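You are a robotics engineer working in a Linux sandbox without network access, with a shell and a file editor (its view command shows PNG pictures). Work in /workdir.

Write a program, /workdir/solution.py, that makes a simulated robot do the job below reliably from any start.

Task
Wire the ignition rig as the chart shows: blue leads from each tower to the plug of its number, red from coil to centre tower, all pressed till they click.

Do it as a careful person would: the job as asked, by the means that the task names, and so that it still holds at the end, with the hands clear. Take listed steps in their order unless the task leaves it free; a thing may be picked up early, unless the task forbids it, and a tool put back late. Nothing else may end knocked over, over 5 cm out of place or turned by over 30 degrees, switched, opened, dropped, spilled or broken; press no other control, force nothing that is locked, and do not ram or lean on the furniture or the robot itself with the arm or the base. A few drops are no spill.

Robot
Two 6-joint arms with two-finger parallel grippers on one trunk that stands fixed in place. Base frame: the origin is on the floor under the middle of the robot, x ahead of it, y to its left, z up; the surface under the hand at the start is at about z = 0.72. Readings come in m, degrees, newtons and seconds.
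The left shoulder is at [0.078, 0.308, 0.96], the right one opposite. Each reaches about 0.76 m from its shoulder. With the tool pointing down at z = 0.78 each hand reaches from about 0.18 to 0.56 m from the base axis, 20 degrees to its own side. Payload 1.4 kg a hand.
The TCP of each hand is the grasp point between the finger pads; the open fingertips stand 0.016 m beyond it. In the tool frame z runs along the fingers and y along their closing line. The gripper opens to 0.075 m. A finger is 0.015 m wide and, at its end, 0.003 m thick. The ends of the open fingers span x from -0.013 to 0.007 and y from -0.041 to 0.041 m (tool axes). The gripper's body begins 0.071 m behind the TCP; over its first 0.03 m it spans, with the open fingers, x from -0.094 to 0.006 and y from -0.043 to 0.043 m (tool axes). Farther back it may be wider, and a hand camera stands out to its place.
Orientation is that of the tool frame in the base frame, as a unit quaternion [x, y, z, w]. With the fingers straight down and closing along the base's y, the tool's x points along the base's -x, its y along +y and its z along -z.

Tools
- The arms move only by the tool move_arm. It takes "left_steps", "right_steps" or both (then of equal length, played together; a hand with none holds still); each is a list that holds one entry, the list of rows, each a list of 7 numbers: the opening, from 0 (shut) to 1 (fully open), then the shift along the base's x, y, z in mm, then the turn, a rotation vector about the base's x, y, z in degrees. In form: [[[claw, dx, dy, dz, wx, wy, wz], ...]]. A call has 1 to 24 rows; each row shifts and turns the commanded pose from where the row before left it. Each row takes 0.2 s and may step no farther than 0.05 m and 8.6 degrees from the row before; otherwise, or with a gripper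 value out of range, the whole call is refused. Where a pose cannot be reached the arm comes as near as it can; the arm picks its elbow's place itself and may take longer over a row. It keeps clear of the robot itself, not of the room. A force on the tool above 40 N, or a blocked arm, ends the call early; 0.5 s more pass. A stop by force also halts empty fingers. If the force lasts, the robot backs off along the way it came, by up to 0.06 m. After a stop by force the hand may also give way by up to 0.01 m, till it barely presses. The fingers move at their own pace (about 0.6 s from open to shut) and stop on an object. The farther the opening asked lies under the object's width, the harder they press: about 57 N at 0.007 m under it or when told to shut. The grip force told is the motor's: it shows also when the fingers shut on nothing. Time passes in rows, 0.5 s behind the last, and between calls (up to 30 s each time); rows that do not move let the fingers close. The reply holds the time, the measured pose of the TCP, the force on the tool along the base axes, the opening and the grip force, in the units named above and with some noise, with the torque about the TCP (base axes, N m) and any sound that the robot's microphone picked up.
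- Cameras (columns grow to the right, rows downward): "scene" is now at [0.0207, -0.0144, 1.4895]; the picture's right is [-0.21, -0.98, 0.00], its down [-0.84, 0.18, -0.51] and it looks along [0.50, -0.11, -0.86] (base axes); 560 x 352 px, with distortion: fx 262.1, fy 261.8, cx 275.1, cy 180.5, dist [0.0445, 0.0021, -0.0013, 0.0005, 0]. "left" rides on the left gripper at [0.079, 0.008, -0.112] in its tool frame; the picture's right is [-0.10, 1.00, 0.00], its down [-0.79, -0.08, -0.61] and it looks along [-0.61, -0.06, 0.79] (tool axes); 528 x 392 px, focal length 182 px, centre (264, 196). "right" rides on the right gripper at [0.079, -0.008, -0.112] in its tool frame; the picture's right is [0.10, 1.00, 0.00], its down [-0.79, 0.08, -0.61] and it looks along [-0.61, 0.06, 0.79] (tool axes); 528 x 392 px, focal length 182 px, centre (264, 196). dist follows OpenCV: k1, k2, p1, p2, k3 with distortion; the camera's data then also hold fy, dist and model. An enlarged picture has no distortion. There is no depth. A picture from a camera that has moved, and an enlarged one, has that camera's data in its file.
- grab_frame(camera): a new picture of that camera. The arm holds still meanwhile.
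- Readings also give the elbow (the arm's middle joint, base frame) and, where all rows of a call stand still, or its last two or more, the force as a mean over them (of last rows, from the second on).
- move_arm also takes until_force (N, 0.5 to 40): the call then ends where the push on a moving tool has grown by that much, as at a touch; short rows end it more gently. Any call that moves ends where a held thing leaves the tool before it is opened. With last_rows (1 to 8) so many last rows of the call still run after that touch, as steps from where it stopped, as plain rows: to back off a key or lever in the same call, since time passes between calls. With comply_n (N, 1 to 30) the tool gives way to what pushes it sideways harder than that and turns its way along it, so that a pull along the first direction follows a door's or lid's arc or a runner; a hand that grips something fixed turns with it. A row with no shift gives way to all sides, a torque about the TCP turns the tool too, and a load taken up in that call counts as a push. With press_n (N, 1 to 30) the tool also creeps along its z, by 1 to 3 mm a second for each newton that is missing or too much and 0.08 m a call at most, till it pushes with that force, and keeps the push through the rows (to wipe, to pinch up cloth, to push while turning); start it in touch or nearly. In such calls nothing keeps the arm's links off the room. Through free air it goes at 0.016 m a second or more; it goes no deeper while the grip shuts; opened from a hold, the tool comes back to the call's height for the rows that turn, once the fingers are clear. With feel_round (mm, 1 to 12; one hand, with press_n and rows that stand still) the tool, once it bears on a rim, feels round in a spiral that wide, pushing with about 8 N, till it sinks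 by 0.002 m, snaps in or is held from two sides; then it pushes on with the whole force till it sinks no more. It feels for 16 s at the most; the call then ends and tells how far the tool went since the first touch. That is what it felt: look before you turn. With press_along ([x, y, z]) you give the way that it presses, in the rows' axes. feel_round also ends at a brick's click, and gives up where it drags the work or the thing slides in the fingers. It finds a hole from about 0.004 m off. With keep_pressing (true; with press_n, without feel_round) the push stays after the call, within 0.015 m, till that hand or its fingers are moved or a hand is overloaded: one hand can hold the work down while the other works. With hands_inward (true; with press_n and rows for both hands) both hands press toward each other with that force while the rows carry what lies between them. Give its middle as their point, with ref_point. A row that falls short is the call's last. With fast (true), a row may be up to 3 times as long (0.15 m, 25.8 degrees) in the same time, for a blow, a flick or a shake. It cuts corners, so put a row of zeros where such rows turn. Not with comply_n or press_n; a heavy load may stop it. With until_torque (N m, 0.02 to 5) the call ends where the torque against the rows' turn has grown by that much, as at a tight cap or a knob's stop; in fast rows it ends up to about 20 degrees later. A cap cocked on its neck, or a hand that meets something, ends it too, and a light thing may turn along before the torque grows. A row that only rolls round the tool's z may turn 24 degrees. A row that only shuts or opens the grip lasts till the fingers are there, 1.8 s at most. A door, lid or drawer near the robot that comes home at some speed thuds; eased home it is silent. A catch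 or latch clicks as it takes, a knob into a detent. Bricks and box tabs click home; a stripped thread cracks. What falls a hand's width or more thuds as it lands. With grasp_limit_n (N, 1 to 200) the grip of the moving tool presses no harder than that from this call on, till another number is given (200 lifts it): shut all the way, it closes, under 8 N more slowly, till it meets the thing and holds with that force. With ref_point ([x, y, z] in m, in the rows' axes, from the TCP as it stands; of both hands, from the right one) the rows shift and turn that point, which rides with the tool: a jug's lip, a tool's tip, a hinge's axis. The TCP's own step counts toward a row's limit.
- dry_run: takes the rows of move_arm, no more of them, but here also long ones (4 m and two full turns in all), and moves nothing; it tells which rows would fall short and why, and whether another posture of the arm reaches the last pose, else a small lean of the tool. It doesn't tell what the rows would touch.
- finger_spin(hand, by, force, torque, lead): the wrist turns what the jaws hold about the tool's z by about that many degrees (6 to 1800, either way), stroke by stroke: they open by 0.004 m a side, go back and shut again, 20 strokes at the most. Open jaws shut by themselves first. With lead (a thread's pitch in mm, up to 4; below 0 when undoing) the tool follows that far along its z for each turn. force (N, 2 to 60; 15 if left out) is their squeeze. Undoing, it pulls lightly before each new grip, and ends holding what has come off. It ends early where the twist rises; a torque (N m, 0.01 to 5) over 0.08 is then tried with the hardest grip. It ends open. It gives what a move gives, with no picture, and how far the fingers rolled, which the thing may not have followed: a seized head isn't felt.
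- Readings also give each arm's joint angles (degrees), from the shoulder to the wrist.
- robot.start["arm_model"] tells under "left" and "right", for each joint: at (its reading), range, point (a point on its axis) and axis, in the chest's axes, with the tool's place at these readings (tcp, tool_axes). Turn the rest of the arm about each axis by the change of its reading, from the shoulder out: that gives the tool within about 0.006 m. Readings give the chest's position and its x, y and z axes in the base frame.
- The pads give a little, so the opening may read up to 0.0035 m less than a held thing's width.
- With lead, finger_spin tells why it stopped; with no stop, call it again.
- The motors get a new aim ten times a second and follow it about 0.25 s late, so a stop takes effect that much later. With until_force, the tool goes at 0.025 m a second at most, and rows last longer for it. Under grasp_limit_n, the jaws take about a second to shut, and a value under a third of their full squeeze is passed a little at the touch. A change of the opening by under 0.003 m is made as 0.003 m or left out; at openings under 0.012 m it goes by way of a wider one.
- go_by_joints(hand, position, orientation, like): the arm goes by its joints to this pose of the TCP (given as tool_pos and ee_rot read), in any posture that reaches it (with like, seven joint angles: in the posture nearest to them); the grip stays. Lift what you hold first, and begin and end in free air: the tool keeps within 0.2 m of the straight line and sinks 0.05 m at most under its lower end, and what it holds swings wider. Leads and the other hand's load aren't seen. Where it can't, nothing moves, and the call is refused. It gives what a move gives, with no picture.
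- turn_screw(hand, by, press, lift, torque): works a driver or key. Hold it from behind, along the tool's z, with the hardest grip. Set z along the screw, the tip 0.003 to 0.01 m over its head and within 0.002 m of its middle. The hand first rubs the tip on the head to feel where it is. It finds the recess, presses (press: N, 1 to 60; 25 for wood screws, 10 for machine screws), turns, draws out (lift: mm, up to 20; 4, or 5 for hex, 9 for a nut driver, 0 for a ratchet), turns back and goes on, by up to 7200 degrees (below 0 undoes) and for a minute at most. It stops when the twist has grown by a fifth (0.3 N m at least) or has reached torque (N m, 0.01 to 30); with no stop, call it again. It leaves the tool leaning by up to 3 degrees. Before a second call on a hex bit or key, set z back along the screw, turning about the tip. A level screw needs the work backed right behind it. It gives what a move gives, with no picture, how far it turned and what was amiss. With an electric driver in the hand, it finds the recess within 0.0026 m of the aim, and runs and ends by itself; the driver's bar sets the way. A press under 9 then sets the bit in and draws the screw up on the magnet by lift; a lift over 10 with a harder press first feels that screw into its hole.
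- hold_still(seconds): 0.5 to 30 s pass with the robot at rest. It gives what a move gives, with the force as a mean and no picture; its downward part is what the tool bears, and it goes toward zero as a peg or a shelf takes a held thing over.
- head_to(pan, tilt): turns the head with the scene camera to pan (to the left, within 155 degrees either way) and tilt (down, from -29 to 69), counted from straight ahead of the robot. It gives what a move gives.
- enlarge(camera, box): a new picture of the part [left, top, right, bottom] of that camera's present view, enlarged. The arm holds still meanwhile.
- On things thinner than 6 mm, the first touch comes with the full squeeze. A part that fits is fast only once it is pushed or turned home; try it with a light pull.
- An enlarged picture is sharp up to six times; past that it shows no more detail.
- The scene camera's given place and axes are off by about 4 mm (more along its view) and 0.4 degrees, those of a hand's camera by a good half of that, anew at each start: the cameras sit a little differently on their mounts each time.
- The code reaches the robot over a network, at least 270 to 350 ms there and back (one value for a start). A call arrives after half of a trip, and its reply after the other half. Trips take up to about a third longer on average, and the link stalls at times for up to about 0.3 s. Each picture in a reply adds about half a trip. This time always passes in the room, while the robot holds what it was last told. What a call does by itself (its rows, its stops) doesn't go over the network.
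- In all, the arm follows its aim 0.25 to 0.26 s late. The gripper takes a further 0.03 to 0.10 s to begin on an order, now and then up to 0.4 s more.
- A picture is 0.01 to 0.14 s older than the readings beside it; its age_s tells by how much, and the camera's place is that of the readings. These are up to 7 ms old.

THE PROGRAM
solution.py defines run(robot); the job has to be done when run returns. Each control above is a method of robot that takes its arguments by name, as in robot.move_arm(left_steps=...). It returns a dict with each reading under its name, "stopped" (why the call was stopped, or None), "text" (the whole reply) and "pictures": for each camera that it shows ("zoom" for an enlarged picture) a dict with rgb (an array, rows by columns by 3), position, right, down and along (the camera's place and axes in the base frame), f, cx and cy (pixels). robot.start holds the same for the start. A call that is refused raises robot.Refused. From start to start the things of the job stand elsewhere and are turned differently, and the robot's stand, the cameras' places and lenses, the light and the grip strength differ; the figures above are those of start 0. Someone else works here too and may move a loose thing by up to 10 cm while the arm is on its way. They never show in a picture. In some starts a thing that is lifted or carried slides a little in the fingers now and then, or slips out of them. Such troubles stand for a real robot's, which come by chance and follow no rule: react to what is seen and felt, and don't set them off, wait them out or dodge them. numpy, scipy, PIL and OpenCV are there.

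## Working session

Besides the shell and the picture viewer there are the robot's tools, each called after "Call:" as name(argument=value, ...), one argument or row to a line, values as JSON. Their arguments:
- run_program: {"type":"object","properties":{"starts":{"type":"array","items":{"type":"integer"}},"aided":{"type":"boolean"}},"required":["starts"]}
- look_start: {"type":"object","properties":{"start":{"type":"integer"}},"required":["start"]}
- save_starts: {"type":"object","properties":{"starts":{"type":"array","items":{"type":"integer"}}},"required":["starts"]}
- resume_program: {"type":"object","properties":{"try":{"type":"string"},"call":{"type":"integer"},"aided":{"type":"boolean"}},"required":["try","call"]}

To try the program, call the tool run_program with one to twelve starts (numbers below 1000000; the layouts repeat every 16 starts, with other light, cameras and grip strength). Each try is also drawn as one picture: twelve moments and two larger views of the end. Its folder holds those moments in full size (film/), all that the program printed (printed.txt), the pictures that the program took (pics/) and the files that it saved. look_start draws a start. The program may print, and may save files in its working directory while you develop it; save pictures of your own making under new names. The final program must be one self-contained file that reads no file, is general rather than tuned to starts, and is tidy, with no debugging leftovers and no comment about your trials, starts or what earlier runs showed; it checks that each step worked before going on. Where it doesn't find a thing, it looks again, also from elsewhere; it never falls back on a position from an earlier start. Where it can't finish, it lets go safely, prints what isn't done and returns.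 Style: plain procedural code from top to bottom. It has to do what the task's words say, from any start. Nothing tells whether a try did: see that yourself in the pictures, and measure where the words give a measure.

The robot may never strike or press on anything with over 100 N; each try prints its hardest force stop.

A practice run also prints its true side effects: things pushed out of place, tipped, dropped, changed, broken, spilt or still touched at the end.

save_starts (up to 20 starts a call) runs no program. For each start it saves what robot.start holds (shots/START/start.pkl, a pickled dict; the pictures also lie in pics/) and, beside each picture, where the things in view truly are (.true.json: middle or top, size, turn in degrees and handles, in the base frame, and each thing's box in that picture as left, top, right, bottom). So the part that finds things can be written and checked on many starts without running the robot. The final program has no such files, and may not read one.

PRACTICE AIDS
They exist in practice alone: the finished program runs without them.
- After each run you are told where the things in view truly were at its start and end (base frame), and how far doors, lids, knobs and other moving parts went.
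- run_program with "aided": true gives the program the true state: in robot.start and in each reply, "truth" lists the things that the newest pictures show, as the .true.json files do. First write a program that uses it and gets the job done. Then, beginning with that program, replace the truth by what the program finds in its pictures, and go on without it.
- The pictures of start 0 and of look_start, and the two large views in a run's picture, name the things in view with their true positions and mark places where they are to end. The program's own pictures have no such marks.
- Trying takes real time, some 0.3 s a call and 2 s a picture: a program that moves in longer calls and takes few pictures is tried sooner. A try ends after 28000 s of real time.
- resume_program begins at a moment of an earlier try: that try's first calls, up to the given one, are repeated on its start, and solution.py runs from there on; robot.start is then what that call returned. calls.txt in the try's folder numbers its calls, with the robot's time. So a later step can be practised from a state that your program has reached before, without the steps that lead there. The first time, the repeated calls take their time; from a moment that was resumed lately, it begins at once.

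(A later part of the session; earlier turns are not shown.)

```bash
cd /workdir && cat src/p9_seat.py
```

```text
# ---------------------------------------------------------------- pressing the boots in

PIN_LENGTH = PIN_TIP[2] - BARREL_BASE
HOVER = 0.022


def winding(T, toward):
    """By what angle a cable from the fingers toward a point misses the hand's body and the boot that they hold."""
    way = unit(((toward - T[..., :3, 3])[..., None, :] @ T[..., :3, :3])[..., 0, :])
    angles = np.radians(np.arange(50, 226, 12))
    return np.arccos((way[..., :1] * np.sin(angles) + way[..., 2:] * np.cos(angles)).max(-1).clip(-1, 1))


def cable_gaps(tools, boots):
    """What the cable between two boots has to spare: in its length, and in keeping off the tools that hold them."""
    ends = [carry(B, TAIL_END - [0.03, 0, 0]) for B in boots]
    gaps = [CABLE_LENGTH - 0.1 - norm(ends[0] - ends[1])]
    for T, end in zip(tools, ends[::-1]):
        gaps.append(0.04 * (winding(T, end) - 0.7))
        gaps.append(0.5 * (sight_gap(*ends, carry(T, HAND_BALLS[:, :3]), HAND_BALLS[:, 3]) - 0.015 - 0.3 * gaps[0]))
    return gaps


def carrying(plan):
    """The gaps that the held boots and their cable need on a way."""
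    def gaps(q):
        tools = [forward(hand, q[hand]) for hand in S.held]
        boots = [T @ held for T, held in zip(tools, S.held.values())]
        return ([bench_distance(carry(B, PIN_TIP)) - 0.025 for B in boots]
                + cable_gaps(tools, boots + [S.plugged[name] for name in plan.names if name in S.plugged]))
    return gaps


def strained():
    """Whether the cable pulls hard on the hands that hold its boots."""
    forces = [np.array(S.last[hand + "_force"]) for hand in S.held]
    return norm(forces[0] - forces[1]) > 28 if len(forces) == 2 else any(norm(force) > 18 for force in forces)


def over_socket(hand, name, angle, height):
    """The tool's pose that has the pin's tip at a height over a socket."""
    return shifted(seated(name, angle), (PIN_LENGTH + height) * UP) @ inverse(S.held[hand])


def waiting_posture(hand, own, busy):
    """Where a hand can wait with its boot while the other works at the pose busy: cost and joint angles."""
    other, count = OTHER[hand], 6000
    shifts = S.random.normal(size=(count, 3)) * [0.08, 0.08, 0.05] + [0, 0.05 * SIDE[hand], 0.07]
    turns = S.random.normal(0, 0.45, (count, 3))
    T = pose(rotation(turns) @ own[:3, :3], own[:3, 3] + shifts)
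    q, low = joints_for(hand, T), shifted(busy, -HOVER * UP)
    spare, *clear = cable_gaps([T, low], [T @ S.held[hand], low @ S.held[other]])
    cost = (2 * norm(shifts) + 0.4 * norm(turns) + 60 * np.maximum(0.025 - spare, 0) + 12 * np.maximum(spare - 0.05, 0)
            + 60 * np.maximum(0.012 - np.array(clear), 0).sum(0)
            + 20 * np.maximum(0.12 - np.minimum(joint_room(hand, q), np.nan_to_num(q[:, 2]) - 0.35), 0)
            + 60 * np.maximum(0.05 - bench_distance(carry(T @ S.held[hand], PIN_TIP)), 0))
    index = np.argsort(cost)[:900]
    index = index[cost[index] < 20]
    if not len(index):
        return np.inf, np.full(6, np.nan)
    q, cost = q[index], cost[index]
    gaps = [room_gaps(hand, q, 0.01).min(1), strand_gap(hand, q, 0.01) + 0.015]
    for way in (busy, shifted(busy, -(HOVER + PIN_LENGTH) * UP), backed(shifted(busy, -HOVER * UP), 0.04)):
        posture = joints_for(other, way)
        if not np.isnan(posture).any():
            gaps.append(arms_gap(hand, q, 0.01, posture, RELEASE_OPENING))
    gap = np.min(gaps, 0)
    cost = cost + 80 * np.maximum(0.04 - gap, 0) + 99 * (gap < 0.01)
    return cost.min(), q[cost.argmin()]


def bear(hand, point, aim, upright, forces):
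    """Aim the soft joints so that a point of the tool exerts the forces, one to a row. Gives the new aim."""
    q = joints_for(hand, pose(upright, carry(read_pose(hand), point) - upright @ point))
    goals = forward(hand, q + np.asarray(forces) @ yielding(hand, q, point).T)
    if np.isnan(goals).any():
        return aim
    rows = 1 + int(norm(rotvec(goals[0, :3, :3] @ aim[:3, :3].T)) / 0.05)
    stopped = play({hand: list(between(aim, goals[0], np.arange(1, rows + 1) / rows)) + list(goals[1:])}, aim)
    return read_pose(hand) if stopped else goals[-1]


def pushing(force, rocking=0.0):
    """The forces of a push straight down; a sideways force that goes round once frees a pin that sticks."""
    return np.vstack([np.zeros(3), rocking * heading(np.linspace(0, 2 * np.pi, 7 if rocking else 0)), np.zeros((2, 3))]) - force * UP


def push_to_click(hand, point, aim, forces, limit):
    """Push harder step by step, till the click or till the force read passes the limit, and ease off. Gives whether it came."""
    clicks, start, upright = S.clicks, carry(read_pose(hand), point), read_pose(hand)[:3, :3]
    for force in forces:
        aim = bear(hand, point, aim, upright, pushing(force, 2.0 * (force > 12)))
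        gone = carry(read_pose(hand), point) - start
        say('   push', force, (gone * 1000).round(1), F(hand).round())
        if S.clicks > clicks or S.last["stopped"] or norm(S.last[hand + "_force"]) > limit or norm(gone[:2]) > 0.006 + 0.0004 * force:
            break
    bear(hand, point, aim, upright, pushing(0))
    return S.clicks > clicks


def pull_out(hand, name):
    """Draw the held boot up and clear of a socket, pulling harder while it sticks. Gives whether it came."""
    aim, tip, force = read_pose(hand), carry(S.held[hand], PIN_TIP), 0
    upright, height = aim[:3, :3], (carry(tool(hand), tip) - socket_place(name))[2]
    for _ in range(20):
        before, pops = height, S.pops
        aim = bear(hand, tip, aim, upright, pushing(-force))
        height = (carry(tool(hand), tip) - socket_place(name))[2]
        say('   pull', force, round(1000 * height, 1), F(hand).round(), opening(hand))
        if height > 0.0008 * force - 0.003 or not holds_boot(hand):
            break
        force = 5 if S.pops > pops or height > before + 0.012 else min(force + 4, 38)
    bear(hand, tip, aim, upright, pushing(0))
    return holds_boot(hand) and height > -0.003 and not glide({hand: shifted(tool(hand), 0.03 * UP)}, 0.05)


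def inched(hand, point, shifts):
    """Poses (as read) that shift a point of the tool by shoulder and elbow alone, as the soft wrist sticks in small moves."""
    now = read_pose(hand)
    q = np.tile(np.nan_to_num(joints_for(hand, now)), (len(shifts), 1))
    return forward(hand, reach_for(hand, q, carry(now, point) + shifts, point))


def inch(hand, point, shift):
    return play({hand: inched(hand, point, np.outer(eased(1 + int(norm(shift) / 0.005)), shift))})


def pin_view(hand, hole):
    return look(hand, np.vstack([hole, carry(tool(hand) @ S.held[hand], np.array([PIN_TIP, TAIL_END, BOOT_TOP]))]), 0.017)


def sight_pin(hand, colour, hole, reach):
    """Find the held boot's pin anew, and a socket's hole in the same picture. Gives the hole, or None."""
    view = pin_view(hand, hole)
    shift, share = centre_pin(view, colour, tool(hand) @ S.held[hand])
    B = shifted(tool(hand) @ S.held[hand], shift * (share > 0.55))
    S.held[hand] = inverse(tool(hand)) @ B
    found, score = find_hole(view, hole, reach, [B])
    keep('pin', view, B, found)
    say('   pin', ((carry(B, PIN_TIP) - found) * 1000).round(1), 'read', ((carry(B, PIN_TIP) - hole) * 1000).round(1), round(score, 2), round(share, 2))
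    return found if score > 0.3 else None


def pin_miss(hand, hole):
    """Look at a pin that has been set down. Gives by how much it missed the hole, or None where it has gone in."""
    view, B = pin_view(hand, hole), tool(hand) @ S.held[hand]
    found, score = find_hole(view, hole, 0.007, [B])
    tip = carry(B, PIN_TIP)
    sight, off = unit(tip - view.T[:3, 3]), tip - (found if score > 0.3 else hole)
    miss = off - sight * off[2] / sight[2]
    brass = sample(colours(view)["brass"], project(view, tip + 0.0007 * unit(B[:3, 2] - sight * dot(sight, B[:3, 2]))))
    ahead = unit(sight * [1, 1, 0])
    behind_rim = dot(miss, ahead) < -0.002 and norm(np.cross(miss, ahead)) < 0.002
    keep('pin', view, B, found)
    say('   land u %.1f v %.1f z %.1f' % (1000 * dot(miss, ahead), 1000 * np.cross(ahead, miss)[2], 1000 * off[2]), round(score, 2), 'brass %.1f' % brass, ((tip - hole) * 1000).round(1), F(hand).round())
    if norm((tip - hole)[:2]) < 0.0065 and ((behind_rim and off[2] < -0.002) or (brass < 0.5 and (behind_rim or score < 0.3))):
        return None
    return miss


def enter(hand, name, colour):
    """Steer the held pin over a socket and set it down, till it goes in. Gives the hole's place and the arm's aim, or None."""
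    hole, seen, landings = socket_place(name), False, 0
    bias = 0.001 * unit((camera_now(hand)[:3, 3] - hole) * [1, 1, 0])
    for step in range(20):
        found = sight_pin(hand, colour, hole, 0.006 if seen else 0.012)
        if found is not None:
            hole, seen = found, True
        if landings == 6 or (step >= 2 and not seen) or not holds_boot(hand):
            break
        tip = carry(S.held[hand], PIN_TIP)
        way = hole + bias - carry(tool(hand), tip)
        if seen and way[2] > -0.012 and norm(way[:2]) < 0.0035:
            path = inched(hand, tip, np.vstack([way * [1, 1, 0.3], way * [1, 1, 0.7], way, way - 0.003 * UP]))
            if play({hand: path}):
                break
            upright = path[-1][:3, :3]
            aim = bear(hand, tip, path[-1], upright, np.vstack([np.outer([-2, -4], UP), pushing(min(7 + 1.5 * landings, 11), 1.5)]))
            miss = pin_miss(hand, hole)
            if miss is None:
                return hole, aim
            bear(hand, tip, aim, upright, pushing(0))
            bias, landings = bias - 0.3 * miss / max(norm(miss) / 0.003, 1), landings + 1
            way = np.maximum(hole - carry(tool(hand), tip), 0) * UP + 0.002 * UP
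        if inch(hand, tip, way + 0.007 * UP):
            break
    return None


def shut_empty(hand):
    """Shut the fingers on nothing, drawing farther back as long as they catch something. They stay open otherwise."""
    for _ in range(2):
        if opening(hand) > 0.002:
            set_grip(hand, 0.0)
        if opening(hand) < 0.002:
            return True
        say('   caught', opening(hand))
        let_go(hand, TAKE_OPENING, 0.03)
    return False


def pressing_pose(hand, name, B):
    """The best way to set a corner of the shut fingertips on a boot's top: its cost, the tool's pose and the corner."""
    leans, tilts = (a.ravel() for a in np.meshgrid(np.radians([-30, -15, 0, 15, 30]), np.radians([12, 20, 30])))
    R = seated(name, HEADINGS)[:, None, :3, :3] @ turn(0, leans) @ turn(1, -tilts)
    corners = np.broadcast_to(np.c_[0 * leans + 0.004, 0.0025 * np.sign(leans), 0 * leans + 0.016], R.shape[:-1])
    T = pose(R, carry(B, BOOT_TOP) - dot(R, corners[..., None, :]))
    q = np.nan_to_num(joints_for(hand, T))
    gap = arms_gap(hand, q, 0.0, joints(OTHER[hand]), opening(OTHER[hand]))
    cost = (pressing_costs(hand, T, corners, 0.0) + 5 * leans ** 2 + 0.5 * norm(q - joints(hand)) + 80 * np.maximum(0.035 - gap, 0)
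            + S.random.uniform(0, 0.3, gap.shape))
    return cost.min(), T.reshape(-1, 4, 4)[cost.argmin()], corners.reshape(-1, 3)[cost.argmin()]


def press_home(hand, name, colour, B):
    """Press a boot that stands in its socket home with the shut fingertips.

    Gives whether it clicked, or None where the boot is not there.
    """
    cost, T, corner = pressing_pose(hand, name, B)
    say('press', name, round(cost, 1))
    shut_empty(hand)
    if cost > 50 or not travel({hand: joints_for(hand, shifted(T, 0.035 * UP))}, 0.1) or not shut_empty(hand):
        return False
    glide({hand: shifted(T, 0.015 * UP)}, 0.05)
    clicked = False
    for step in range(8):
        views = boot_views(hand, B, 0.016)
        spread = np.array([0.002 if step else 0.004] * 2 + [0.002, 0.06, 0.06, 0.15])
        found, shares, _ = fit_boot(views, colour, B, spread, spread)
        keep('hand', views, found)
        if shares.max() < 0.4 and max(find_hole(view, socket_place(name), 0.007)[1] for view in views) > 0.38:
            say('   top gone', shares.round(2))
            clicked = None
            break
        if shares[0] > 0.17:
            sight = found[:3, 3] - views[0].T[:3, 3]
            B = shifted(found, sight * (B[2, 3] - found[2, 3]) / sight[2])
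        way = carry(B, BOOT_TOP) - carry(tool(hand), corner)
        say('   top', shares.round(2), (-way * 1000).round(1))
        if way[2] > -0.009 and norm(way[:2]) < 0.002 + 0.0004 * step:
            path = inched(hand, corner, np.outer(eased(4), way - 0.004 * UP))
            clicked = not play({hand: path}) and push_to_click(hand, corner, path[-1], (6, 11, 16, 20, 24, 27, 30, 33, 36), 37)
            break
        if inch(hand, corner, way + max(-way[2] - 0.008, 0.005) * UP):
            break
    glide({hand: shifted(T, 0.035 * UP)}, 0.06)
    return clicked


def insert(hand, name, angle, colour):
    """Put the held boot's pin into a socket and press till it clicks. Gives whether it did."""
    for _ in range(2):
        T, clicks = over_socket(hand, name, angle, HOVER), S.clicks
        if glide({hand: T}, 0.05) or not holds_boot(hand) or strained():
            return False
        settle(hand, T, carry(S.held[hand], PIN_TIP), 0.005, 2)
        say('   hover', np.degrees(rotvec(tool(hand)[:3, :3] @ T[:3, :3].T)).round(1), F(hand).round(), 'q3 %.0f' % np.degrees(joints(hand)[2]))
        hole, aim = enter(hand, name, colour) or (None, None)
        say('ENTER', aim is not None)
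        if aim is not None:
            tip = carry(S.held[hand], PIN_TIP)
            clicked = push_to_click(hand, tip, aim, (11, 15, 19, 22), 28) or S.clicks > clicks
            offset = carry(tool(hand), tip) - hole
            say('   eased', clicked, (offset * 1000).round(1), F(hand).round())
            if clicked or (offset[2] < -0.0065 and norm(offset[:2]) < 0.0075):
                let_go(hand, RELEASE_OPENING, 0.06)
                B = shifted(seated(name, angle), max(PIN_LENGTH + offset[2], 0.003) * UP)
                for _ in range(3):
                    if clicked is False:
                        clicked = press_home(hand, name, colour, B)
                return bool(clicked)
        if not pull_out(hand, name) or not measure_grip(hand, colour, 0.0012) or aim is None:
            break
    return False


def approach(plan, best):
    """Bring one held boot over its socket; the other hand, if it holds one too, waits nearby. Gives the hand and whether it got there."""
    hover = {hand: over_socket(hand, best.sockets[hand], best.angles[hand], HOVER) for hand in S.held}
    first = {hand: 0.4 * hand_costs(plan, hand)[0, best.index[0], way] for hand, way in zip(SIDE, best.index[1:])}
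    stops = S.stops
    for most_lack in (0.005, 0.007, 0.012, 0.02) if len(S.held) == 2 else (0.02,):
        hand, goals = next(iter(S.held)), {}
        if len(S.held) == 2:
            waits = {hand: waiting_posture(hand, hover[hand], hover[OTHER[hand]]) for hand in SIDE}
            hand = max(SIDE, key=lambda hand: waits[hand][0] + first[hand])
            goals[OTHER[hand]] = waits[OTHER[hand]][1]
            first[hand] -= 2
            say('waits', {h: round(w[0], 1) for h, w in waits.items()})
        goals[hand] = joints_for(hand, shifted(hover[hand], 0.015 * UP))
        arrived = travel(goals, 0.12, carrying(plan), most_lack)
        if arrived or S.stops > stops:
            break
    return hand, arrived


def seat_boot(plan):
    """Press in one of the held boots, or let go of one that is held too awkwardly."""
    best = best_seating(plan)
    share, angles = best.sockets, best.angles
    if best.anew:
        say('regrip', best.anew)
        plan.failed[share[best.anew[0]]] *= 0.5
        let_go(best.anew[0], TAKE_OPENING, STAND_OFF)
        return
    hand, arrived = approach(plan, best)
    name = share[hand]
    say('seat', hand, name, {h: np.degrees(t).round() for h, t in angles.items()}, 'cost %.1f' % best.cost, np.degrees(rotvec(S.held[hand][:3, :3].T)).round())
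    if arrived and not strained() and holds_boot(hand) and measure_grip(hand, plan.colour, 0.0012):
        cost = heading_costs(plan)
        if cost[best.index] > cost.min() + 2 or hand in best_seating(plan).anew:
            return
        if insert(hand, name, angles[hand], plan.colour):
            S.plugged[name] = seated(name, angles[hand])
            rest(hand)
            return
    say('seat failed', arrived, strained(), [F(h).round() for h in S.held])
    plan.failed[name] += 3 + 5 * (off_heading(angles[hand]) < 0.4)
    if hand not in S.held:
        rest(hand)
    elif strained() and (not retrace() or strained()):
        let_go(hand, TAKE_OPENING, STAND_OFF)


def unplug(name, colour):
    """Take a seated boot by its tail and draw it out again."""
    B, pops = S.plugged.pop(name), S.pops
    k = off_heading(tail_heading(B)).argmin()
    costs = {hand: seating_costs(hand, name, GRIPS)[:, k] + S.random.uniform(0, 0.7, len(GRIPS)) for hand in SIDE}
    hand = min(SIDE, key=lambda hand: costs[hand].min())
    grip = GRIPS[costs[hand].argmin()]
    rest(OTHER[hand])
    S.claw[hand] = RELEASE_OPENING
    if travel({hand: joints_for(hand, backed(B @ grip, 0.04))}):
        for distance in (0.025, 0.012, 0.0):
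            spread = np.array([0.003, 0.003, 0.002, 0.02, 0.02, 0.15])
            B, shares, _ = fit_boot(boot_views(hand, B, 0.018), colour, B, spread, spread)
            say('   seated', shares.round(2))
            glide({hand: backed(B @ grip, distance)}, 0.04)
            settle(hand, backed(B @ grip, distance), tolerance=0.0015)
        set_grip(hand, 0.0)
        S.held[hand] = inverse(tool(hand)) @ B
        if holds_boot(hand) and pull_out(hand, name):
            S.pops = max(pops, S.pops - 1)
            measure_grip(hand, colour, 0.002)
            return
        let_go(hand, RELEASE_OPENING)
    S.plugged[name] = seated(name, tail_heading(B))
```

```bash
cd /workdir && cat src/p9_wire.py src/dev_tail.py src/e14.py
```

```text
# ---------------------------------------------------------------- the job

JOBS = [(("tower %d" % n, "plug %d" % n), "blue") for n in (1, 2, 5, 6, 3, 4)] + [(("coil", "centre tower"), "red")]
TRIES = 30
PATCH = np.array([0.2, 0.15])


def colour_at(name):
    return "red" if name in ("coil", "centre tower") else "blue"


def loose_cable(view, colour):
    """The places on the bench where a scene picture shows cable of a colour that is not plugged."""
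    seen = at_height(view, loose_pixels(view, colour, S.strands), TABLE_Z + 0.01)
    return seen[bench_distance(seen) > -0.04]


def patch_to_search(plan, searched):
    """The middle of the patch with the most loose cable, above all where the next lead will lie, and the least searched."""
    rest(*SIDE)
    view = look("scene", carry(rig_pose(), [[x, y, TABLE_Z] for x in (-0.2, 0.35) for y in (-0.4, 0.45)]), 0.0)
    seen = {colour: loose_cable(view, colour) for colour in ("blue", "red")}
    S.loose = np.vstack(list(seen.values()))
    if len(S.in_the_way) and not searched:
        return np.r_[S.in_the_way[:, :2].mean(0), TABLE_Z + 0.005]
    places = to_rig(seen[plan.colour])[:, :2]
    weight = 1 + 8 * on_rig(seen[plan.colour]) * (not searched) + (places[:, 1] * SOCKETS[plan.names[1]][1] > 0)
    centres = np.array([(x, y) for x in np.arange(-0.04, 0.2, 0.03) for y in np.arange(-0.26, 0.29, 0.03)])
    amount = np.exp(-(((places - centres[:, None]) / (0.8 * PATCH)) ** 4).sum(-1)) @ weight + 30 * np.abs(centres[:, 1])
    for place in searched:
        amount = amount * (1 - 0.5 * np.exp(-(norm(centres - to_rig(place)[:2]) / 0.15) ** 2))
    return carry(rig_pose(), np.r_[centres[amount.argmax()], TABLE_Z + 0.005])


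def fetch(plan):
    """Pick a loose lead up by its cable, moving aside what lies on it. Gives the hand that holds it, or None."""
    searched = []
    for _ in range(8):
        searched.append(patch_to_search(plan, searched))
        pick = pick_from(searched[-1], PATCH, plan.colour)
        say('pick', to_rig(searched[-1]), pick and (pick.hand, pick.colour))
        if pick:
            S.in_the_way = np.zeros((0, 3))
        if pick and pick.colour == plan.colour:
            weigh_loops(plan)
            return pick.hand
        if pick:
            S.moved_aside += 1
            searched.pop()
            if hoist(pick.hand):
                lay_down(pick.hand)
            else:
                let_go(pick.hand, TAKE_OPENING)
    return None


def inspect():
    """Look the rig over: strike off the sockets that are seen to be empty, and trace the plugged cables."""
    hand = max(SIDE, key=lambda hand: SIDE[hand] * rig_pose()[1, 3])
    rest(OTHER[hand])
    views = survey(hand, carry(rig_pose(), [0.02, 0.0, 0.79]), [0.2, 0.2])
    ridges = {colour: [ridge(view, colour) for view in views] for colour in ("blue", "red")}
    lines = [np.zeros((0, 3))]
    for name, B in list(S.plugged.items()):
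        if max(find_hole(view, socket_place(name), 0.004)[1] for view in views) > 0.38:
            say('EMPTY', name)
            del S.plugged[name]
            S.pops = max(S.pops - 1, 0)
            continue
        options = seated(name, tail_heading(B) + np.radians(np.arange(-45, 46, 5)))
        stubs = carry(options, TAIL_END - np.outer([0.002, 0.005, 0.008], [1, 0, 0]))
        B = S.plugged[name] = options[cable_score(views, ridges[colour_at(name)], stubs).mean(1).argmax()]
        lines.append(trace_from_boot(views, ridges[colour_at(name)], B))
    S.strands = np.vstack(lines)
    keep('rig', views)
    say('inspect', [6 * len(l) - 6 for l in lines[1:]])


def press_loose():
    """After a pop that nothing explains, press the plugged boots again till the loose one has clicked."""
    for name, B in list(S.plugged.items())[::-1]:
        if S.pops > 0:
            hand = min(SIDE, key=lambda hand: pressing_pose(hand, name, B)[0])
            rest(OTHER[hand])
            clicked = press_home(hand, name, colour_at(name), B)
            if clicked is None:
                del S.plugged[name]
            S.pops -= clicked is not False
    S.pops = 0


def raise_lead(hand):
    """Lift the lead that a hand holds and hold it up. Gives False where it is caught on something."""
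    if not hoist(hand):
        return False
    present(hand, -S.held[hand][:3, 0] if hand in S.held else np.zeros(3))
    return True


def wire(names, colour):
    """Put in one lead, starting afresh from whatever state a mishap leaves. Gives whether it is in."""
    plan, S.missed = make_plan(names, colour), []
    for _ in range(TRIES):
        for hand in [hand for hand in S.held if not holds_boot(hand)]:
            say('lost', hand, opening(hand))
            let_go(hand, TAKE_OPENING)
        home = [name for name in names if name in S.plugged]
        checkpoint(names=names)
        if len(home) == 2:
            return True
        if len(home) + len(S.held) == 2:
            seat_boot(plan)
        elif home:
            unplug(home[0], colour)
        else:
            holder = next(iter(S.held), None) or fetch(plan)
            if holder is None:
                break
            trouble = "lost" if tool(holder)[2, 3] < 1.15 and not raise_lead(holder) else take_boot(holder, plan)
            say('take', trouble)
            if trouble == "lost":
                let_go(holder, TAKE_OPENING)
            elif trouble:
                lay_down(holder)
    return False


def set_up(robot):
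    begin(robot)
    rest(*SIDE)
    if not find_rig():
        return False
    find_chart()
    choose_rests()
    calibrated = []
    for hand in SIDE:
        calibrated.append(calibrate_arm(hand) or calibrate_arm(hand))
        rest(hand)
    say('set up', calibrated, S.calibration[:4], np.round(S.chart, 3))
    return all(calibrated)


def open_jobs():
    return [(names, colour) for names, colour in JOBS if not all(name in S.plugged for name in names)]


def free_hands():
    """Put down whatever the hands hold."""
    holders = list(S.held) or [hand for hand in SIDE if holds_cable(hand)]
    for hand in holders[1:]:
        let_go(hand, TAKE_OPENING)
    for hand in holders[:1]:
        if len(S.plugged) % 2:
            let_go(hand, TAKE_OPENING)
        else:
            lay_down(hand)


def wire_all():
    for _ in range(3):
        for names, colour in open_jobs():
            say('JOB', names)
            if not wire(names, colour):
                say('JOB FAILED')
                free_hands()
            inspect()
            press_loose()


def run(robot):
    try:
        if set_up(robot):
            wire_all()
        else:
            print("The rig could not be found and measured.")
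    except robot.Refused as refusal:
        print("The robot refused a call:", refusal)
        free_hands()
    rest(*SIDE)
    for names, colour in open_jobs():
        print("Not done: the %s lead from %s to %s." % (colour, *names))

# ================= development only
import pickle, os, time, sys, glob
np.set_printoptions(precision=4, suppress=True, linewidth=200)
_call = call
LIMIT = 1e9
class Enough(Exception): pass
DEV = SimpleNamespace(n=0, log=[], t0=time.process_time())
def call(name, **arguments):
    if S.last['time_s'] > LIMIT: say('TIME'); raise Enough()
    r = _call(name, **arguments); DEV.n += 1
    if r.get('stopped'): say('STOP', r['stopped'].split('hand)')[-1][:70])
    known = ('left', 'right', 'time_s', 'chest', 'head', 'stopped', 'text', 'pictures', 'truth')
    extra = {a: b for a, b in r.items() if not a.startswith(known + ('stops so',)) and 'times' not in a and a != 'taken'}
    if extra: say(str(extra)[:200])
    if r.get('stopped') and 'blocked' in r['stopped']: keep('blocked')
    return r
def say(*a):
    import re
    t = re.sub(r'np\.\w+\(([^)]*)\)', r'\1', ' '.join(str(x) for x in a)).replace("'", '')
    print('[%d %.0fs cpu%.0f]' % (DEV.n, S.last['time_s'], time.process_time() - DEV.t0), t, flush=True, file=open('log.txt', 'a'))
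def checkpoint(tag='', **more):
    d = {k: v for k, v in vars(S).items() if k != 'robot'}; d['last'] = {a: b for a, b in S.last.items() if a != 'pictures'}
    pickle.dump((d, more), open('ck_%04d%s.pkl' % (DEV.n, tag), 'wb')); say('checkpoint', tag)
def restore(robot, path):
    d, more = pickle.load(open(glob.glob('/workdir/runs/' + path + '*.pkl')[0], 'rb')); vars(S).update(d); S.robot = robot
    DEV.n = int(path.split('ck_')[1][:4])
    return more
def savelog(): pickle.dump(DEV.log, open('log.pkl', 'wb'))
def auto(robot):
    for f in sorted(glob.glob('/workdir/runs/*/ck_*.pkl'), reverse=True):
        d, more = pickle.load(open(f, 'rb'))
        if abs(d['last']['time_s'] - robot.start['time_s']) < 3 and all(np.allclose(d['last'][h + '_tool_pos'], robot.start[h + '_tool_pos'], atol=6e-4) for h in SIDE):
            S.pops = S.stops = 0; S.in_the_way = np.zeros((0, 3)); vars(S).update(d); S.robot = robot; take_readings(robot.start); DEV.n = int(f.split('ck_')[1][:4]); print('restored', f)
            return more
    raise RuntimeError('no checkpoint')
def keep(tag, *things):
    def strip(x):
        if isinstance(x, (list, tuple)): return type(x)(strip(y) for y in x)
        if isinstance(x, SimpleNamespace): return SimpleNamespace(**{k: v for k, v in vars(x).items() if k != 'colours'})
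        return x
    st = {k: v for k, v in vars(S).items() if k not in ('robot', 'scene', 'hand_view')}; st['last'] = {a: b for a, b in S.last.items() if a != 'pictures'}
    pickle.dump((strip(things), st), open('keep_%04d_%s.pkl' % (DEV.n, tag), 'wb'))
def F(h): return np.array(S.last.get(h + '_mean force', S.last[h + '_force']))
_wire = wire
def wire(names, colour):
    import traceback
    for _ in range(4):
        try: return _wire(names, colour)
        except Enough: raise
        except Exception:
            say('CRASH', traceback.format_exc()[-900:]); DEV.crashes = getattr(DEV, 'crashes', 0) + 1
            if DEV.crashes > 2: raise Enough()
    return False
_run = run
def run(robot):
    try:
        if robot.start['time_s'] > 1:
            more = auto(robot)
            if ONE: wire(more['names'], colour_at(more['names'][0]))
            else: wire_all()
            rest(*SIDE)
        else: _run(robot)
    except Enough: pass
    print('plugged', len(S.plugged), 'time', int(S.last['time_s']), 'calls', DEV.n)
ONE = False
ONE = False
LIMIT = 2900
```

```bash
cd /workdir && cat src/p4_see.py src/p6_pick.py
```

```text
# ---------------------------------------------------------------- seeing boots
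# A boot's frame has its origin in the middle of the barrel, z along the pin and the tail toward -x.

PIN_TIP = np.array([0.0, 0.0, 0.028])
PIN_MIDDLE = np.array([0.0, 0.0, 0.02])
TAIL_END = np.array([-0.023, 0.0, -0.0045])
BOOT_TOP = np.array([0.0, 0.0, -0.012])
BARREL_BASE = 0.012
PITCH = 0.00025  # of the grid on which a socket's top is searched
BODY, BRASS, CABLE = range(3)


def rings(axis, through, profile):
    """Points on circles about a line along a coordinate axis; the profile lists station and radius."""
    a = np.linspace(0, 2 * np.pi, 24, endpoint=False)
    points = [np.roll(np.c_[0 * a + station, r * np.cos(a), r * np.sin(a)], axis, 1) for station, r in profile]
    return np.vstack(points) + through


# Each part: its colour, its surface, and how many points mark its outline.
BOOT_PARTS = (
    (BODY, rings(2, 0, [(-0.012, 0.007), (-0.009, 0.0085), (0.0105, 0.0085), (0.012, 0.008)]), 40),
    (BODY, rings(0, TAIL_END * UP, [(0.0, 0.0062), (-0.008, 0.006), (-0.023, 0.0044)]), 28),
    (BRASS, rings(2, 0, [(0.012, 0.0028), (0.0265, 0.0028), (0.028, 0.0018)]), 36),
    (CABLE, rings(0, TAIL_END * UP, [(-0.023, 0.0029), (-0.029, 0.0029)]), 16))
OUTLINE_COLOUR = np.concatenate([[colour] * count for colour, _, count in BOOT_PARTS])


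def spread_directions(count):
    k = np.arange(count) + 0.5
    z = 1 - 2 * k / count
    return heading(2.399963 * k) * np.sqrt(1 - z * z)[:, None] + z[:, None] * UP


def colours(view):
    """How blue, how red, how brassy and how dark each pixel is."""
    if not hasattr(view, "colours"):
        r, g, b = np.moveaxis(np.log(cv2.GaussianBlur(view.rgb.astype(np.float32), (0, 0), 0.7) + 6), -1, 0)
        view.colours = {
            "blue": np.clip((b - r - 0.3) / 0.5, 0, 1) * np.clip((b - g - 0.12) / 0.12, 0, 1),
            "red": np.clip((r - g - 0.25) / 0.55, 0, 1) * np.clip((b - g + 0.2 * (r - g) + 0.04) / 0.08, 0, 1),
            "brass": np.clip((g - b - 0.2) / 0.35, 0, 1) * np.clip((0.55 * (g - b) - (r - g) + 0.04) / 0.08, 0, 1),
            "dark": np.clip((5.2 - np.maximum(np.maximum(r, g), b)) / 0.7, 0, 3)}
    return view.colours


def boot_outline(sight):
    """Points on a boot's outline as seen along sight, their outward normals, and which of them show."""
    across = frame(sight, np.roll(sight, 1) * [1, -2, 3] + 0.01, np.zeros(3))[:3, :2]
    canvas = np.full((160, 160), -1, np.int16)
    points, normals = [], []
    for k in sorted(range(4), key=lambda k: -[0, 0, sight[2], -sight[0]][k]):
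        hull = cv2.convexHull((BOOT_PARTS[k][1] @ across * 2000 + 80).astype(np.float32))
        cv2.fillConvexPoly(canvas, (hull * 16).astype(np.int32), BOOT_PARTS[k][0], shift=4)
    for _, surface, count in BOOT_PARTS:
        loop = surface[cv2.convexHull((surface @ across * 2000).astype(np.float32), returnPoints=False)[:, 0]]
        loop = np.vstack([loop, loop[:1]])
        gone = np.r_[0, np.cumsum(norm(np.diff(loop @ across, axis=0)))]
        at = (np.arange(count) + 0.5) / count * gone[-1]
        points.append(np.stack([np.interp(at, gone, c) for c in loop.T], -1))
        normals.append(unit(np.cross(np.diff(loop, axis=0)[np.searchsorted(gone, at) - 1], sight)))
    points, normals = np.vstack(points), np.vstack(normals)
    within, beyond = (canvas[tuple(np.rint((points + d * normals) @ across * 2000 + 80).astype(int).T[::-1])]
                      for d in (-0.0008, 0.0008))
    cut_end = (points[:, 0] < -0.0285)
    return points, normals, (within == OUTLINE_COLOUR) & (beyond != OUTLINE_COLOUR) & ~cut_end


SIGHTS = spread_directions(400)
OUTLINES = [np.array(part) for part in zip(*map(boot_outline, SIGHTS))]


def outline_match(view, colour, poses, outline, reach):
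    """For each pose and outline point, how clearly the picture changes colour there (at most 1)."""
    maps = colours(view)
    layers = np.dstack([maps["dark" if colour == "blue" else "red"], maps["brass"], maps[colour]])
    points, normals, shown = outline
    local = (inverse(view.T) @ poses).astype(np.float32)
    values = []
    for d in (-min(reach, 0.002), reach):
        p = (points + d * normals).astype(np.float32) @ np.swapaxes(local[:, :3, :3], 1, 2) + local[:, None, :3, 3]
        pixels = view.centre.astype(np.float32) + view.f * p[..., :2] / np.maximum(p[..., 2:], 0.01)
        values.append(sample(layers, pixels, np.nan)[:, np.arange(len(OUTLINE_COLOUR)), OUTLINE_COLOUR])
    return np.nan_to_num(np.clip(np.minimum(values[0] - values[1], 2 * values[0] - 0.4), -0.3, 1)) * shown


def likely_boots(views, colour, poses, count):
    """The few poses, all unlike each other, that fit the pictures best."""
    score = 0
    for view in views:
        nearest = (dot((unit(poses[:, :3, 3] - view.T[:3, 3]))[:, None], np.swapaxes(poses[:, :3, :3], 1, 2)) @ SIGHTS.T).argmax(1)
        score = score + outline_match(view, colour, poses, [part[nearest] for part in OUTLINES], 0.003).sum(1)
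    found = []
    for _ in range(count):
        found.append(poses[score.argmax()])
        score[norm(carry(poses, TAIL_END) - carry(found[-1], TAIL_END)) < 0.018] = -np.inf
    return found


def fit_boot(views, colour, start, spread, trust=None, pivot=np.zeros(3)):
    """Refine a boot's pose; the first view counts as exact and the others may be off a little.

    Spread is how far to search along and about the boot's own axes through the pivot, and trust how far it may stray.
    Gives the pose and, for each view, the share of the outline that was found and how far off the view is.
    """
    slack = np.repeat([0.0015 if view.camera == views[0].camera else 0.003 for view in views[1:]], 3)
    trust = np.r_[np.full(6, 9.0) if trust is None else trust, slack]
    mean, covariance = np.zeros(len(trust)), np.diag(np.r_[spread, slack] ** 2)
    for reach in np.geomspace(0.003, 0.0006, 14):
        tries = S.random.multivariate_normal(mean, covariance, 260, method="cholesky")
        tries[0] = mean
        poses = start @ pose(rotation(tries[:, 3:6]), tries[:, :3] + pivot) @ pose(np.eye(3), -pivot)
        score, shares = -0.7 * dot(tries / trust, tries / trust), []
        for k, view in enumerate(views):
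            outline = boot_outline(unit(poses[0, :3, 3] - view.T[:3, 3]) @ poses[0, :3, :3])
            moved = shifted(poses, tries[:, 3 + 3 * k:6 + 3 * k] * (k > 0))
            match = outline_match(view, colour, moved, outline, max(reach, 1.3 * depth(view, start[:3, 3]) / view.f)).sum(1)
            score = score + match
            shares.append(match[0] / outline[2].sum())
        best = tries[np.argsort(-score)[:26]]
        covariance = 0.35 * covariance + 0.65 * (best - mean).T @ (best - mean) / len(best)
        mean = best.mean(0)
    return start @ shifted(nudge(mean[:6]), pivot) @ pose(np.eye(3), -pivot), np.array(shares), np.r_[0, 0, 0, mean[6:]].reshape(-1, 3)


def brass_rays(view):
    """Lines of sight to the brassy spots of a picture that have the size of a pin."""
    _, _, stats, centres = cv2.connectedComponentsWithStats((colours(view)["brass"] > 0.4).astype(np.uint8))
    area = stats[1:, cv2.CC_STAT_AREA] / view.scale ** 2
    order = np.argsort(-area)
    return rays(view, centres[1:][order[(area[order] > 5e-6) & (area[order] < 3e-4)][:80]])


def colour_near(views, places, kind, reach):
    """The share of the pictures that show a colour near each place; a place outside a picture counts half."""
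    total = 0.0
    for view in views:
        apart = cv2.distanceTransform((colours(view)[kind] < 0.5).astype(np.uint8), cv2.DIST_L2, 3)
        got = sample(apart, project(view, places), np.nan) * depth(view, places) / view.f
        total = total + np.nan_to_num(np.exp(-(got / reach) ** 4), nan=0.5)
    return total / len(views)


def find_pins(views, colour, region):
    """Places in a region where the pictures agree on a brassy spot near a lead, the likeliest first."""
    eyes, sights = [view.T[:3, 3] for view in views], [brass_rays(view) for view in views]
    places = [np.zeros((0, 3))]
    for i, j in combinations(range(len(views)), 2):
        a, b, span = sights[i][:, None], sights[j], eyes[j] - eyes[i]
        c = dot(a, b)
        on_a = eyes[i] + a * ((dot(a, span) - c * dot(b, span)) / (1.000001 - c * c))[..., None]
        on_b = eyes[j] + b * dot(on_a - eyes[j], b)[..., None]
        places.append(((on_a + on_b) / 2)[(np.abs(c) < 0.96) & (norm(on_a - on_b) < 0.009)])
    places = np.vstack(places)
    places, pins = places[region(places)], []
    score = (colour_near(views, places, "brass", 0.009) + colour_near(views, places, colour, 0.055)
             + colour_near(views, places, "dark" if colour == "blue" else "red", 0.018))
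    while len(places) and score.max() > 1.8:
        group = norm(places - places[score.argmax()]) < 0.012
        pins.append(places[group].mean(0))
        places, score = places[~group], score[~group]
    return pins


def ring_templates(scale):
    """What the edges of a socket's hole, sleeve and top look like from above: by direction, and in all."""
    x, y = np.meshgrid(*[np.arange(-44, 45) * PITCH / scale] * 2)
    r, angle = np.hypot(x, y), np.arctan2(y, x)
    band = sum(weight * np.exp(-((r - radius) / 0.0004) ** 2) / radius for radius, weight in ((0.0039, 1.0), (0.0047, 0.6), (0.00905, 0.8)))
    return [(band * part / band.sum()).astype(np.float32) for part in (np.cos(2 * angle), np.sin(2 * angle), 1.0)]


RING_SCALES = np.linspace(0.944, 1.056, 9)
RINGS = [ring_templates(scale) for scale in RING_SCALES]


def peak(score, within):
    """Weights that average over the places whose score is near the best."""
    weight = np.maximum(score - score.max() + within, 0)
    return weight / weight.sum()


def find_hole(view, guess, reach, boots=()):
    """Where a socket's hole is, with the range taken from its size, and how clearly it shows (at most 0.8) past the boots."""
    steps = np.arange(-95, 96) * PITCH
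    grid = guess + np.stack(np.broadcast_arrays(steps, steps[:, None], 0.0), -1)
    free = 1 - cv2.erode((view.rgb.min(2) > 248).astype(np.uint8), np.ones((7, 7), np.uint8))
    for B in boots:
        for _, surface, _ in BOOT_PARTS:
            cv2.fillConvexPoly(free, cv2.convexHull(project(view, carry(B, surface)).astype(np.int32)), 0)
    pixels = project(view, grid)
    shown = cv2.erode(sample(free.astype(np.float32), pixels), np.ones((5, 5)))
    flat = cv2.GaussianBlur(sample(np.log(view.rgb.astype(np.float32) + 25), pixels), (0, 0), 0.8)
    gx, gy = (cv2.Sobel(flat, -1, *order, scale=0.125) for order in ((1, 0), (0, 1)))
    weight = shown / (dot(gx, gx) + dot(gy, gy) + 0.001)
    images = weight * (dot(gx, gx) - dot(gy, gy)), 2 * weight * dot(gx, gy), shown
    cosine, sine, seen = np.swapaxes([[cv2.filter2D(image, -1, part) for image, part in zip(images, ring)] for ring in RINGS], 0, 1)
    score = (cosine + sine) / (seen + 0.25) * (norm(grid - guess) < reach)
    weight, eye = peak(score, 0.04), view.T[:3, 3]
    return eye + (np.tensordot(weight.sum(0), grid, 2) - eye) / (weight.sum((1, 2)) @ RING_SCALES), score.max()


def centre_pin(view, colour, B):
    """The shift across the line of sight that lays a boot's pin on its picture, and the share of its outline that is found."""
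    sight = unit(carry(B, PIN_TIP) - view.T[:3, 3])
    steps = np.arange(-12, 13) * 0.0002
    shifts = np.stack(np.meshgrid(steps, steps), -1).reshape(-1, 2) @ frame(sight, B[:3, 0], sight)[:3, :2].T
    outline = boot_outline(sight @ B[:3, :3])
    weight = np.where(OUTLINE_COLOUR == BRASS, 1.0, 0.03) * outline[2]
    score = sum(outline_match(view, colour, shifted(B, shifts), outline, reach) for reach in (0.0004, 0.0009)) @ weight / (2 * weight.sum())
    return peak(score - 6000 * dot(shifts, shifts), 0.05) @ shifts, score.max()


def boot_views(hand, B, margin):
    """Close pictures of a boot from a hand's camera and from each other camera that sees it."""
    others = [camera for camera in ("scene", OTHER[hand]) if in_sight(camera, carry(B, PIN_TIP / 2))]
    return [look(camera, carry(B, np.array([PIN_TIP, TAIL_END, -PIN_TIP / 2])), margin) for camera in [hand] + others]


# ---------------------------------------------------------------- picking a lead up by its cable

PICK_OPENING = 0.018
FINGERTIPS = np.array([[x, y * (PICK_OPENING / 2 + 0.001), 0.016] for x in (-0.007, 0.005) for y in (-1, 1)])


def backed(T, distance):
    """The tool's pose drawn back along its fingers."""
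    return shifted(T, -np.asarray(distance)[..., None] * T[..., :3, 2])


def holds_cable(hand):
    return 0.0025 < opening(hand) < 0.0075


def pinch_poses(line):
    """Ways to pinch a cable, as tool poses, their places on the line and their costs."""
    k, sign, tilt, lean = (a.ravel() for a in np.meshgrid(
        np.arange(2, len(line) - 2), (1, -1), np.radians([-20, 0, 15, 30, 42]), np.radians([-36, -18, 0, 18, 36])))
    along = unit(line[k + 2] - line[k - 2])
    T = frame(-UP, sign[:, None] * along, line[k]) @ pose(turn(0, lean) @ turn(1, -tilt), np.zeros(3))
    T = T @ pose(np.eye(3), [0.001, 0, -0.007])
    sunk = np.maximum(-0.0035 - bench_distance(carry(T, FINGERTIPS)).min(-1), 0) / -T[:, 2, 2]
    from_end = STEP * np.minimum(k, len(line) - 1 - k)
    beside = bench_distance(carry(backed(T, sunk), FINGERTIPS * [1, 1.1, 1]) + 0.008 * UP).min(-1)
    cost = (0.6 * tilt ** 2 + 2.2 * lean ** 2 + 3 * along[:, 2] ** 2 + 60 * sunk + 450 * np.maximum(0.11 - from_end, 0) ** 2
            + 500 * np.maximum(0.004 - beside, 0) + 2 * (beside < 0))
    good = (sunk < 0.0085) & (np.abs(along[:, 2]) < 0.75)
    return backed(T, sunk)[good], k[good], cost[good]


def best_pinch(line, others, region):
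    """The cheapest way to pinch a cable within a region without meeting the others: its cost, the hand and the pose."""
    T, k, cost = pinch_poses(line)
    cost = cost + 99 * (~region(line[k]) | (norm(line[k, None] - S.strands) < 0.009).any(1))
    ends = np.vstack([boot_places(other) for other in [line] + others])
    cost = cost + 60 * np.maximum(0.04 - norm(line[k, None] - ends).min(1), 0)
    points = np.vstack([line] + others)
    local = carry(inverse(T), points)
    near = box_distance(np.abs(local[..., 0] + 0.002) - 0.008, np.abs(local[..., 1]) - PICK_OPENING / 2 - 0.003, local[..., 2] - 0.016)
    near[:, :len(line)][np.abs(np.arange(len(line)) - k[:, None]) < 8] = 1
    cost = cost + 250 * np.maximum(0.012 - near.min(1), 0)
    cost = cost + 1.5 * sum(norm(line[k] - place) < 0.025 for place in S.missed)
    best = (np.inf, None, None)
    for hand in SIDE:
        q, above = joints_for(hand, T), joints_for(hand, backed(T, 0.055))
        room = np.minimum(np.minimum(joint_room(hand, q), joint_room(hand, above)), q[:, 2] - 0.4)
        index = np.flatnonzero(room > 0.05)
        total = cost[index] + 2 * np.maximum(0.25 - room[index], 0)
        index, total = index[np.argsort(total)[:400]], np.sort(total)[:400]
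        if len(index):
            gaps = room_gaps(hand, q[index], PICK_OPENING)
            body, fingers = gaps[:, 2 * len(FINGER_BALLS):].min(1), gaps[:, :2 * len(FINGER_BALLS)].min(1)
            shanks = gaps[:, :2 * len(FINGER_BALLS)][:, np.tile(FINGER_BALLS[:, 2] < 0, 2)].min(1)
            total = (total + 60 * np.maximum(0.025 - body, 0) + 400 * np.maximum(0.005 - shanks, 0)
                     + 99 * ((body < 0.008) | (fingers < -0.006)))
            total = total + 40 * np.maximum(0.015 - strand_gap(hand, q[index], PICK_OPENING), 0)
            if total.min() < best[0]:
                best = (total.min(), hand, T[index[total.argmin()]])
    return best


def boot_places(line):
    """About where the boots lie that a traced cable ends in."""
    return np.array([line[end] + 0.02 * unit(line[end] - line[near]) for end, near in ((0, 2), (-1, -3))])


def covers(other, line):
    """From 0 to 1, how surely another cable lies across a lead; one under it, which its pins may rake up, counts less."""
    apart, to_boots = denser(other)[:, None] - line, denser(other)[:, None] - boot_places(line)
    crossing = norm(apart[..., :2]) < 0.005
    return max(0.2 + 0.8 * (apart[crossing][:, 2].max() > 0.003) if crossing.any() else 0,
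               0.7 * ((norm(to_boots[..., :2]) < 0.022) & (to_boots[..., 2] > 0.002)).any())


def on_rig(points):
    """From 0 to 1, how likely it is that plugged cables will come to lie over the points."""
    x, y, _ = np.moveaxis(to_rig(points), -1, 0)
    return np.clip(1 - box_distance(np.abs(x - 0.02) - 0.14, np.abs(y) - 0.14, -1.0) / 0.04, 0, 1)


def is_plugged(line):
    tails = [carry(B, TAIL_END) for B in S.plugged.values()]
    if any(norm(line - tail).min() < 0.015 for tail in tails):
        return True
    return len(S.strands) > 0 and np.mean(cKDTree(S.strands).query(line)[0] < 0.006) > 0.5


def lift_by_cable(hand, T, lines, colour):
    """Pinch the cable at the tool's pose T, after a close look at where it lies now, and lift it."""
    S.claw[hand] = PICK_OPENING
    if not travel({hand: joints_for(hand, backed(T, 0.055))}):
        return False
    glide({hand: backed(T, 0.035)})
    settle(hand, backed(T, 0.035), tolerance=0.002)
    points = np.vstack(lines)
    points = points[norm(points - T[:3, 3]) < 0.04]
    view = look(hand, points, 0.02)
    steps = np.arange(-0.01, 0.0101, 0.001)
    shifts = (steps[:, None, None] * T[:3, 1] + steps[::2, None] * T[:3, 0]).reshape(-1, 3)
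    score = cable_score([view], [ridge(view, colour)], points + shifts[:, None]).clip(-0.2).mean(1)
    k = (score - 2000 * dot(shifts, shifts)).argmax()
    if score[k] < 0.3:
        return False
    T = shifted(T, shifts[k] * [1, 1, 0])
    settle(hand, backed(T, 0.02), tolerance=0.0015)
    glide({hand: T}, 0.04, until_force=20)
    set_grip(hand, 0.0)
    if holds_cable(hand):
        glide({hand: shifted(T, 0.03 * UP)}, 0.04)
    if holds_cable(hand):
        return True
    S.missed.append(T[:3, 3])
    set_grip(hand, PICK_OPENING)
    glide({hand: backed(T, 0.055)})
    return False


def pick_options(found, colour, region):
    """The ways to pick a loose lead of a colour, or one of the other colour that lies on such a lead."""
    lines = [(kind, line) for kind in found for line in found[kind]]
    loose = np.array([len(line) > (10 if kind == "blue" else 22) and not is_plugged(line) for kind, line in lines])
    wanted = loose & [kind == colour for kind, _ in lines]
    cover = np.array([[other is not line and covers(other, line) for _, other in lines] for _, line in lines], float)
    urge = loose * [0.5 * on_rig(line).max() + 1.3 * on_rig(line).mean() + 3 * (norm(line[:, None, :2] - S.in_the_way[:, :2]) < 0.045).any()
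                    for _, line in lines]
    options = []
    for k, (kind, line) in enumerate(lines):
        frees = wanted & (cover[:, k] > 0.5)
        if wanted[k] or (loose[k] and len(line) > 30 and (frees.any() or urge[k] > 0.9)):
            cost, hand, T = best_pinch(line, [other for _, other in lines if other is not line], region)
            cost += (4.5 * cover[k].sum() + 12 * max(0.27 - STEP * len(line), 0) - 2.5 * max(urge[k], (urge * frees).max())
                     + (kind != colour) * (2 + 1.5 * S.moved_aside))
            if cost < 50:
                options.append(SimpleNamespace(cost=cost, hand=hand, pose=T, colour=kind, line=line))
    return options


def pick_from(centre, half, colour):
    """Pick the lead that is easiest to get from a patch of the bench. Gives the pick, or None."""
    looker = min(SIDE, key=lambda hand: norm(centre[:2] - [0.06, 0.3 * SIDE[hand]]))
    views = survey(looker, centre, half)

    def in_patch(points):
        return (np.abs(points[..., :2] - centre[:2]) < half + 0.03).all(-1) & (points[..., 2] > TABLE_Z) & (points[..., 2] < 0.9)

    found = {kind: trace_cables(views, kind, in_patch) for kind in ("blue", "red")}
    options = pick_options(found, colour, in_patch) if found[colour] else []
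    keep('pick', views, found, options)
    say('options', [(o.colour[0], round(o.cost, 1)) for o in options])
    if not options:
        return None
    pick = min(options, key=lambda option: option.cost)
    S.loose = S.loose[cKDTree(pick.line[:, :2]).query(S.loose[:, :2])[0] > 0.012]
    rest(OTHER[pick.hand])
    return pick if lift_by_cable(pick.hand, pick.pose, found[pick.colour], pick.colour) else None
```

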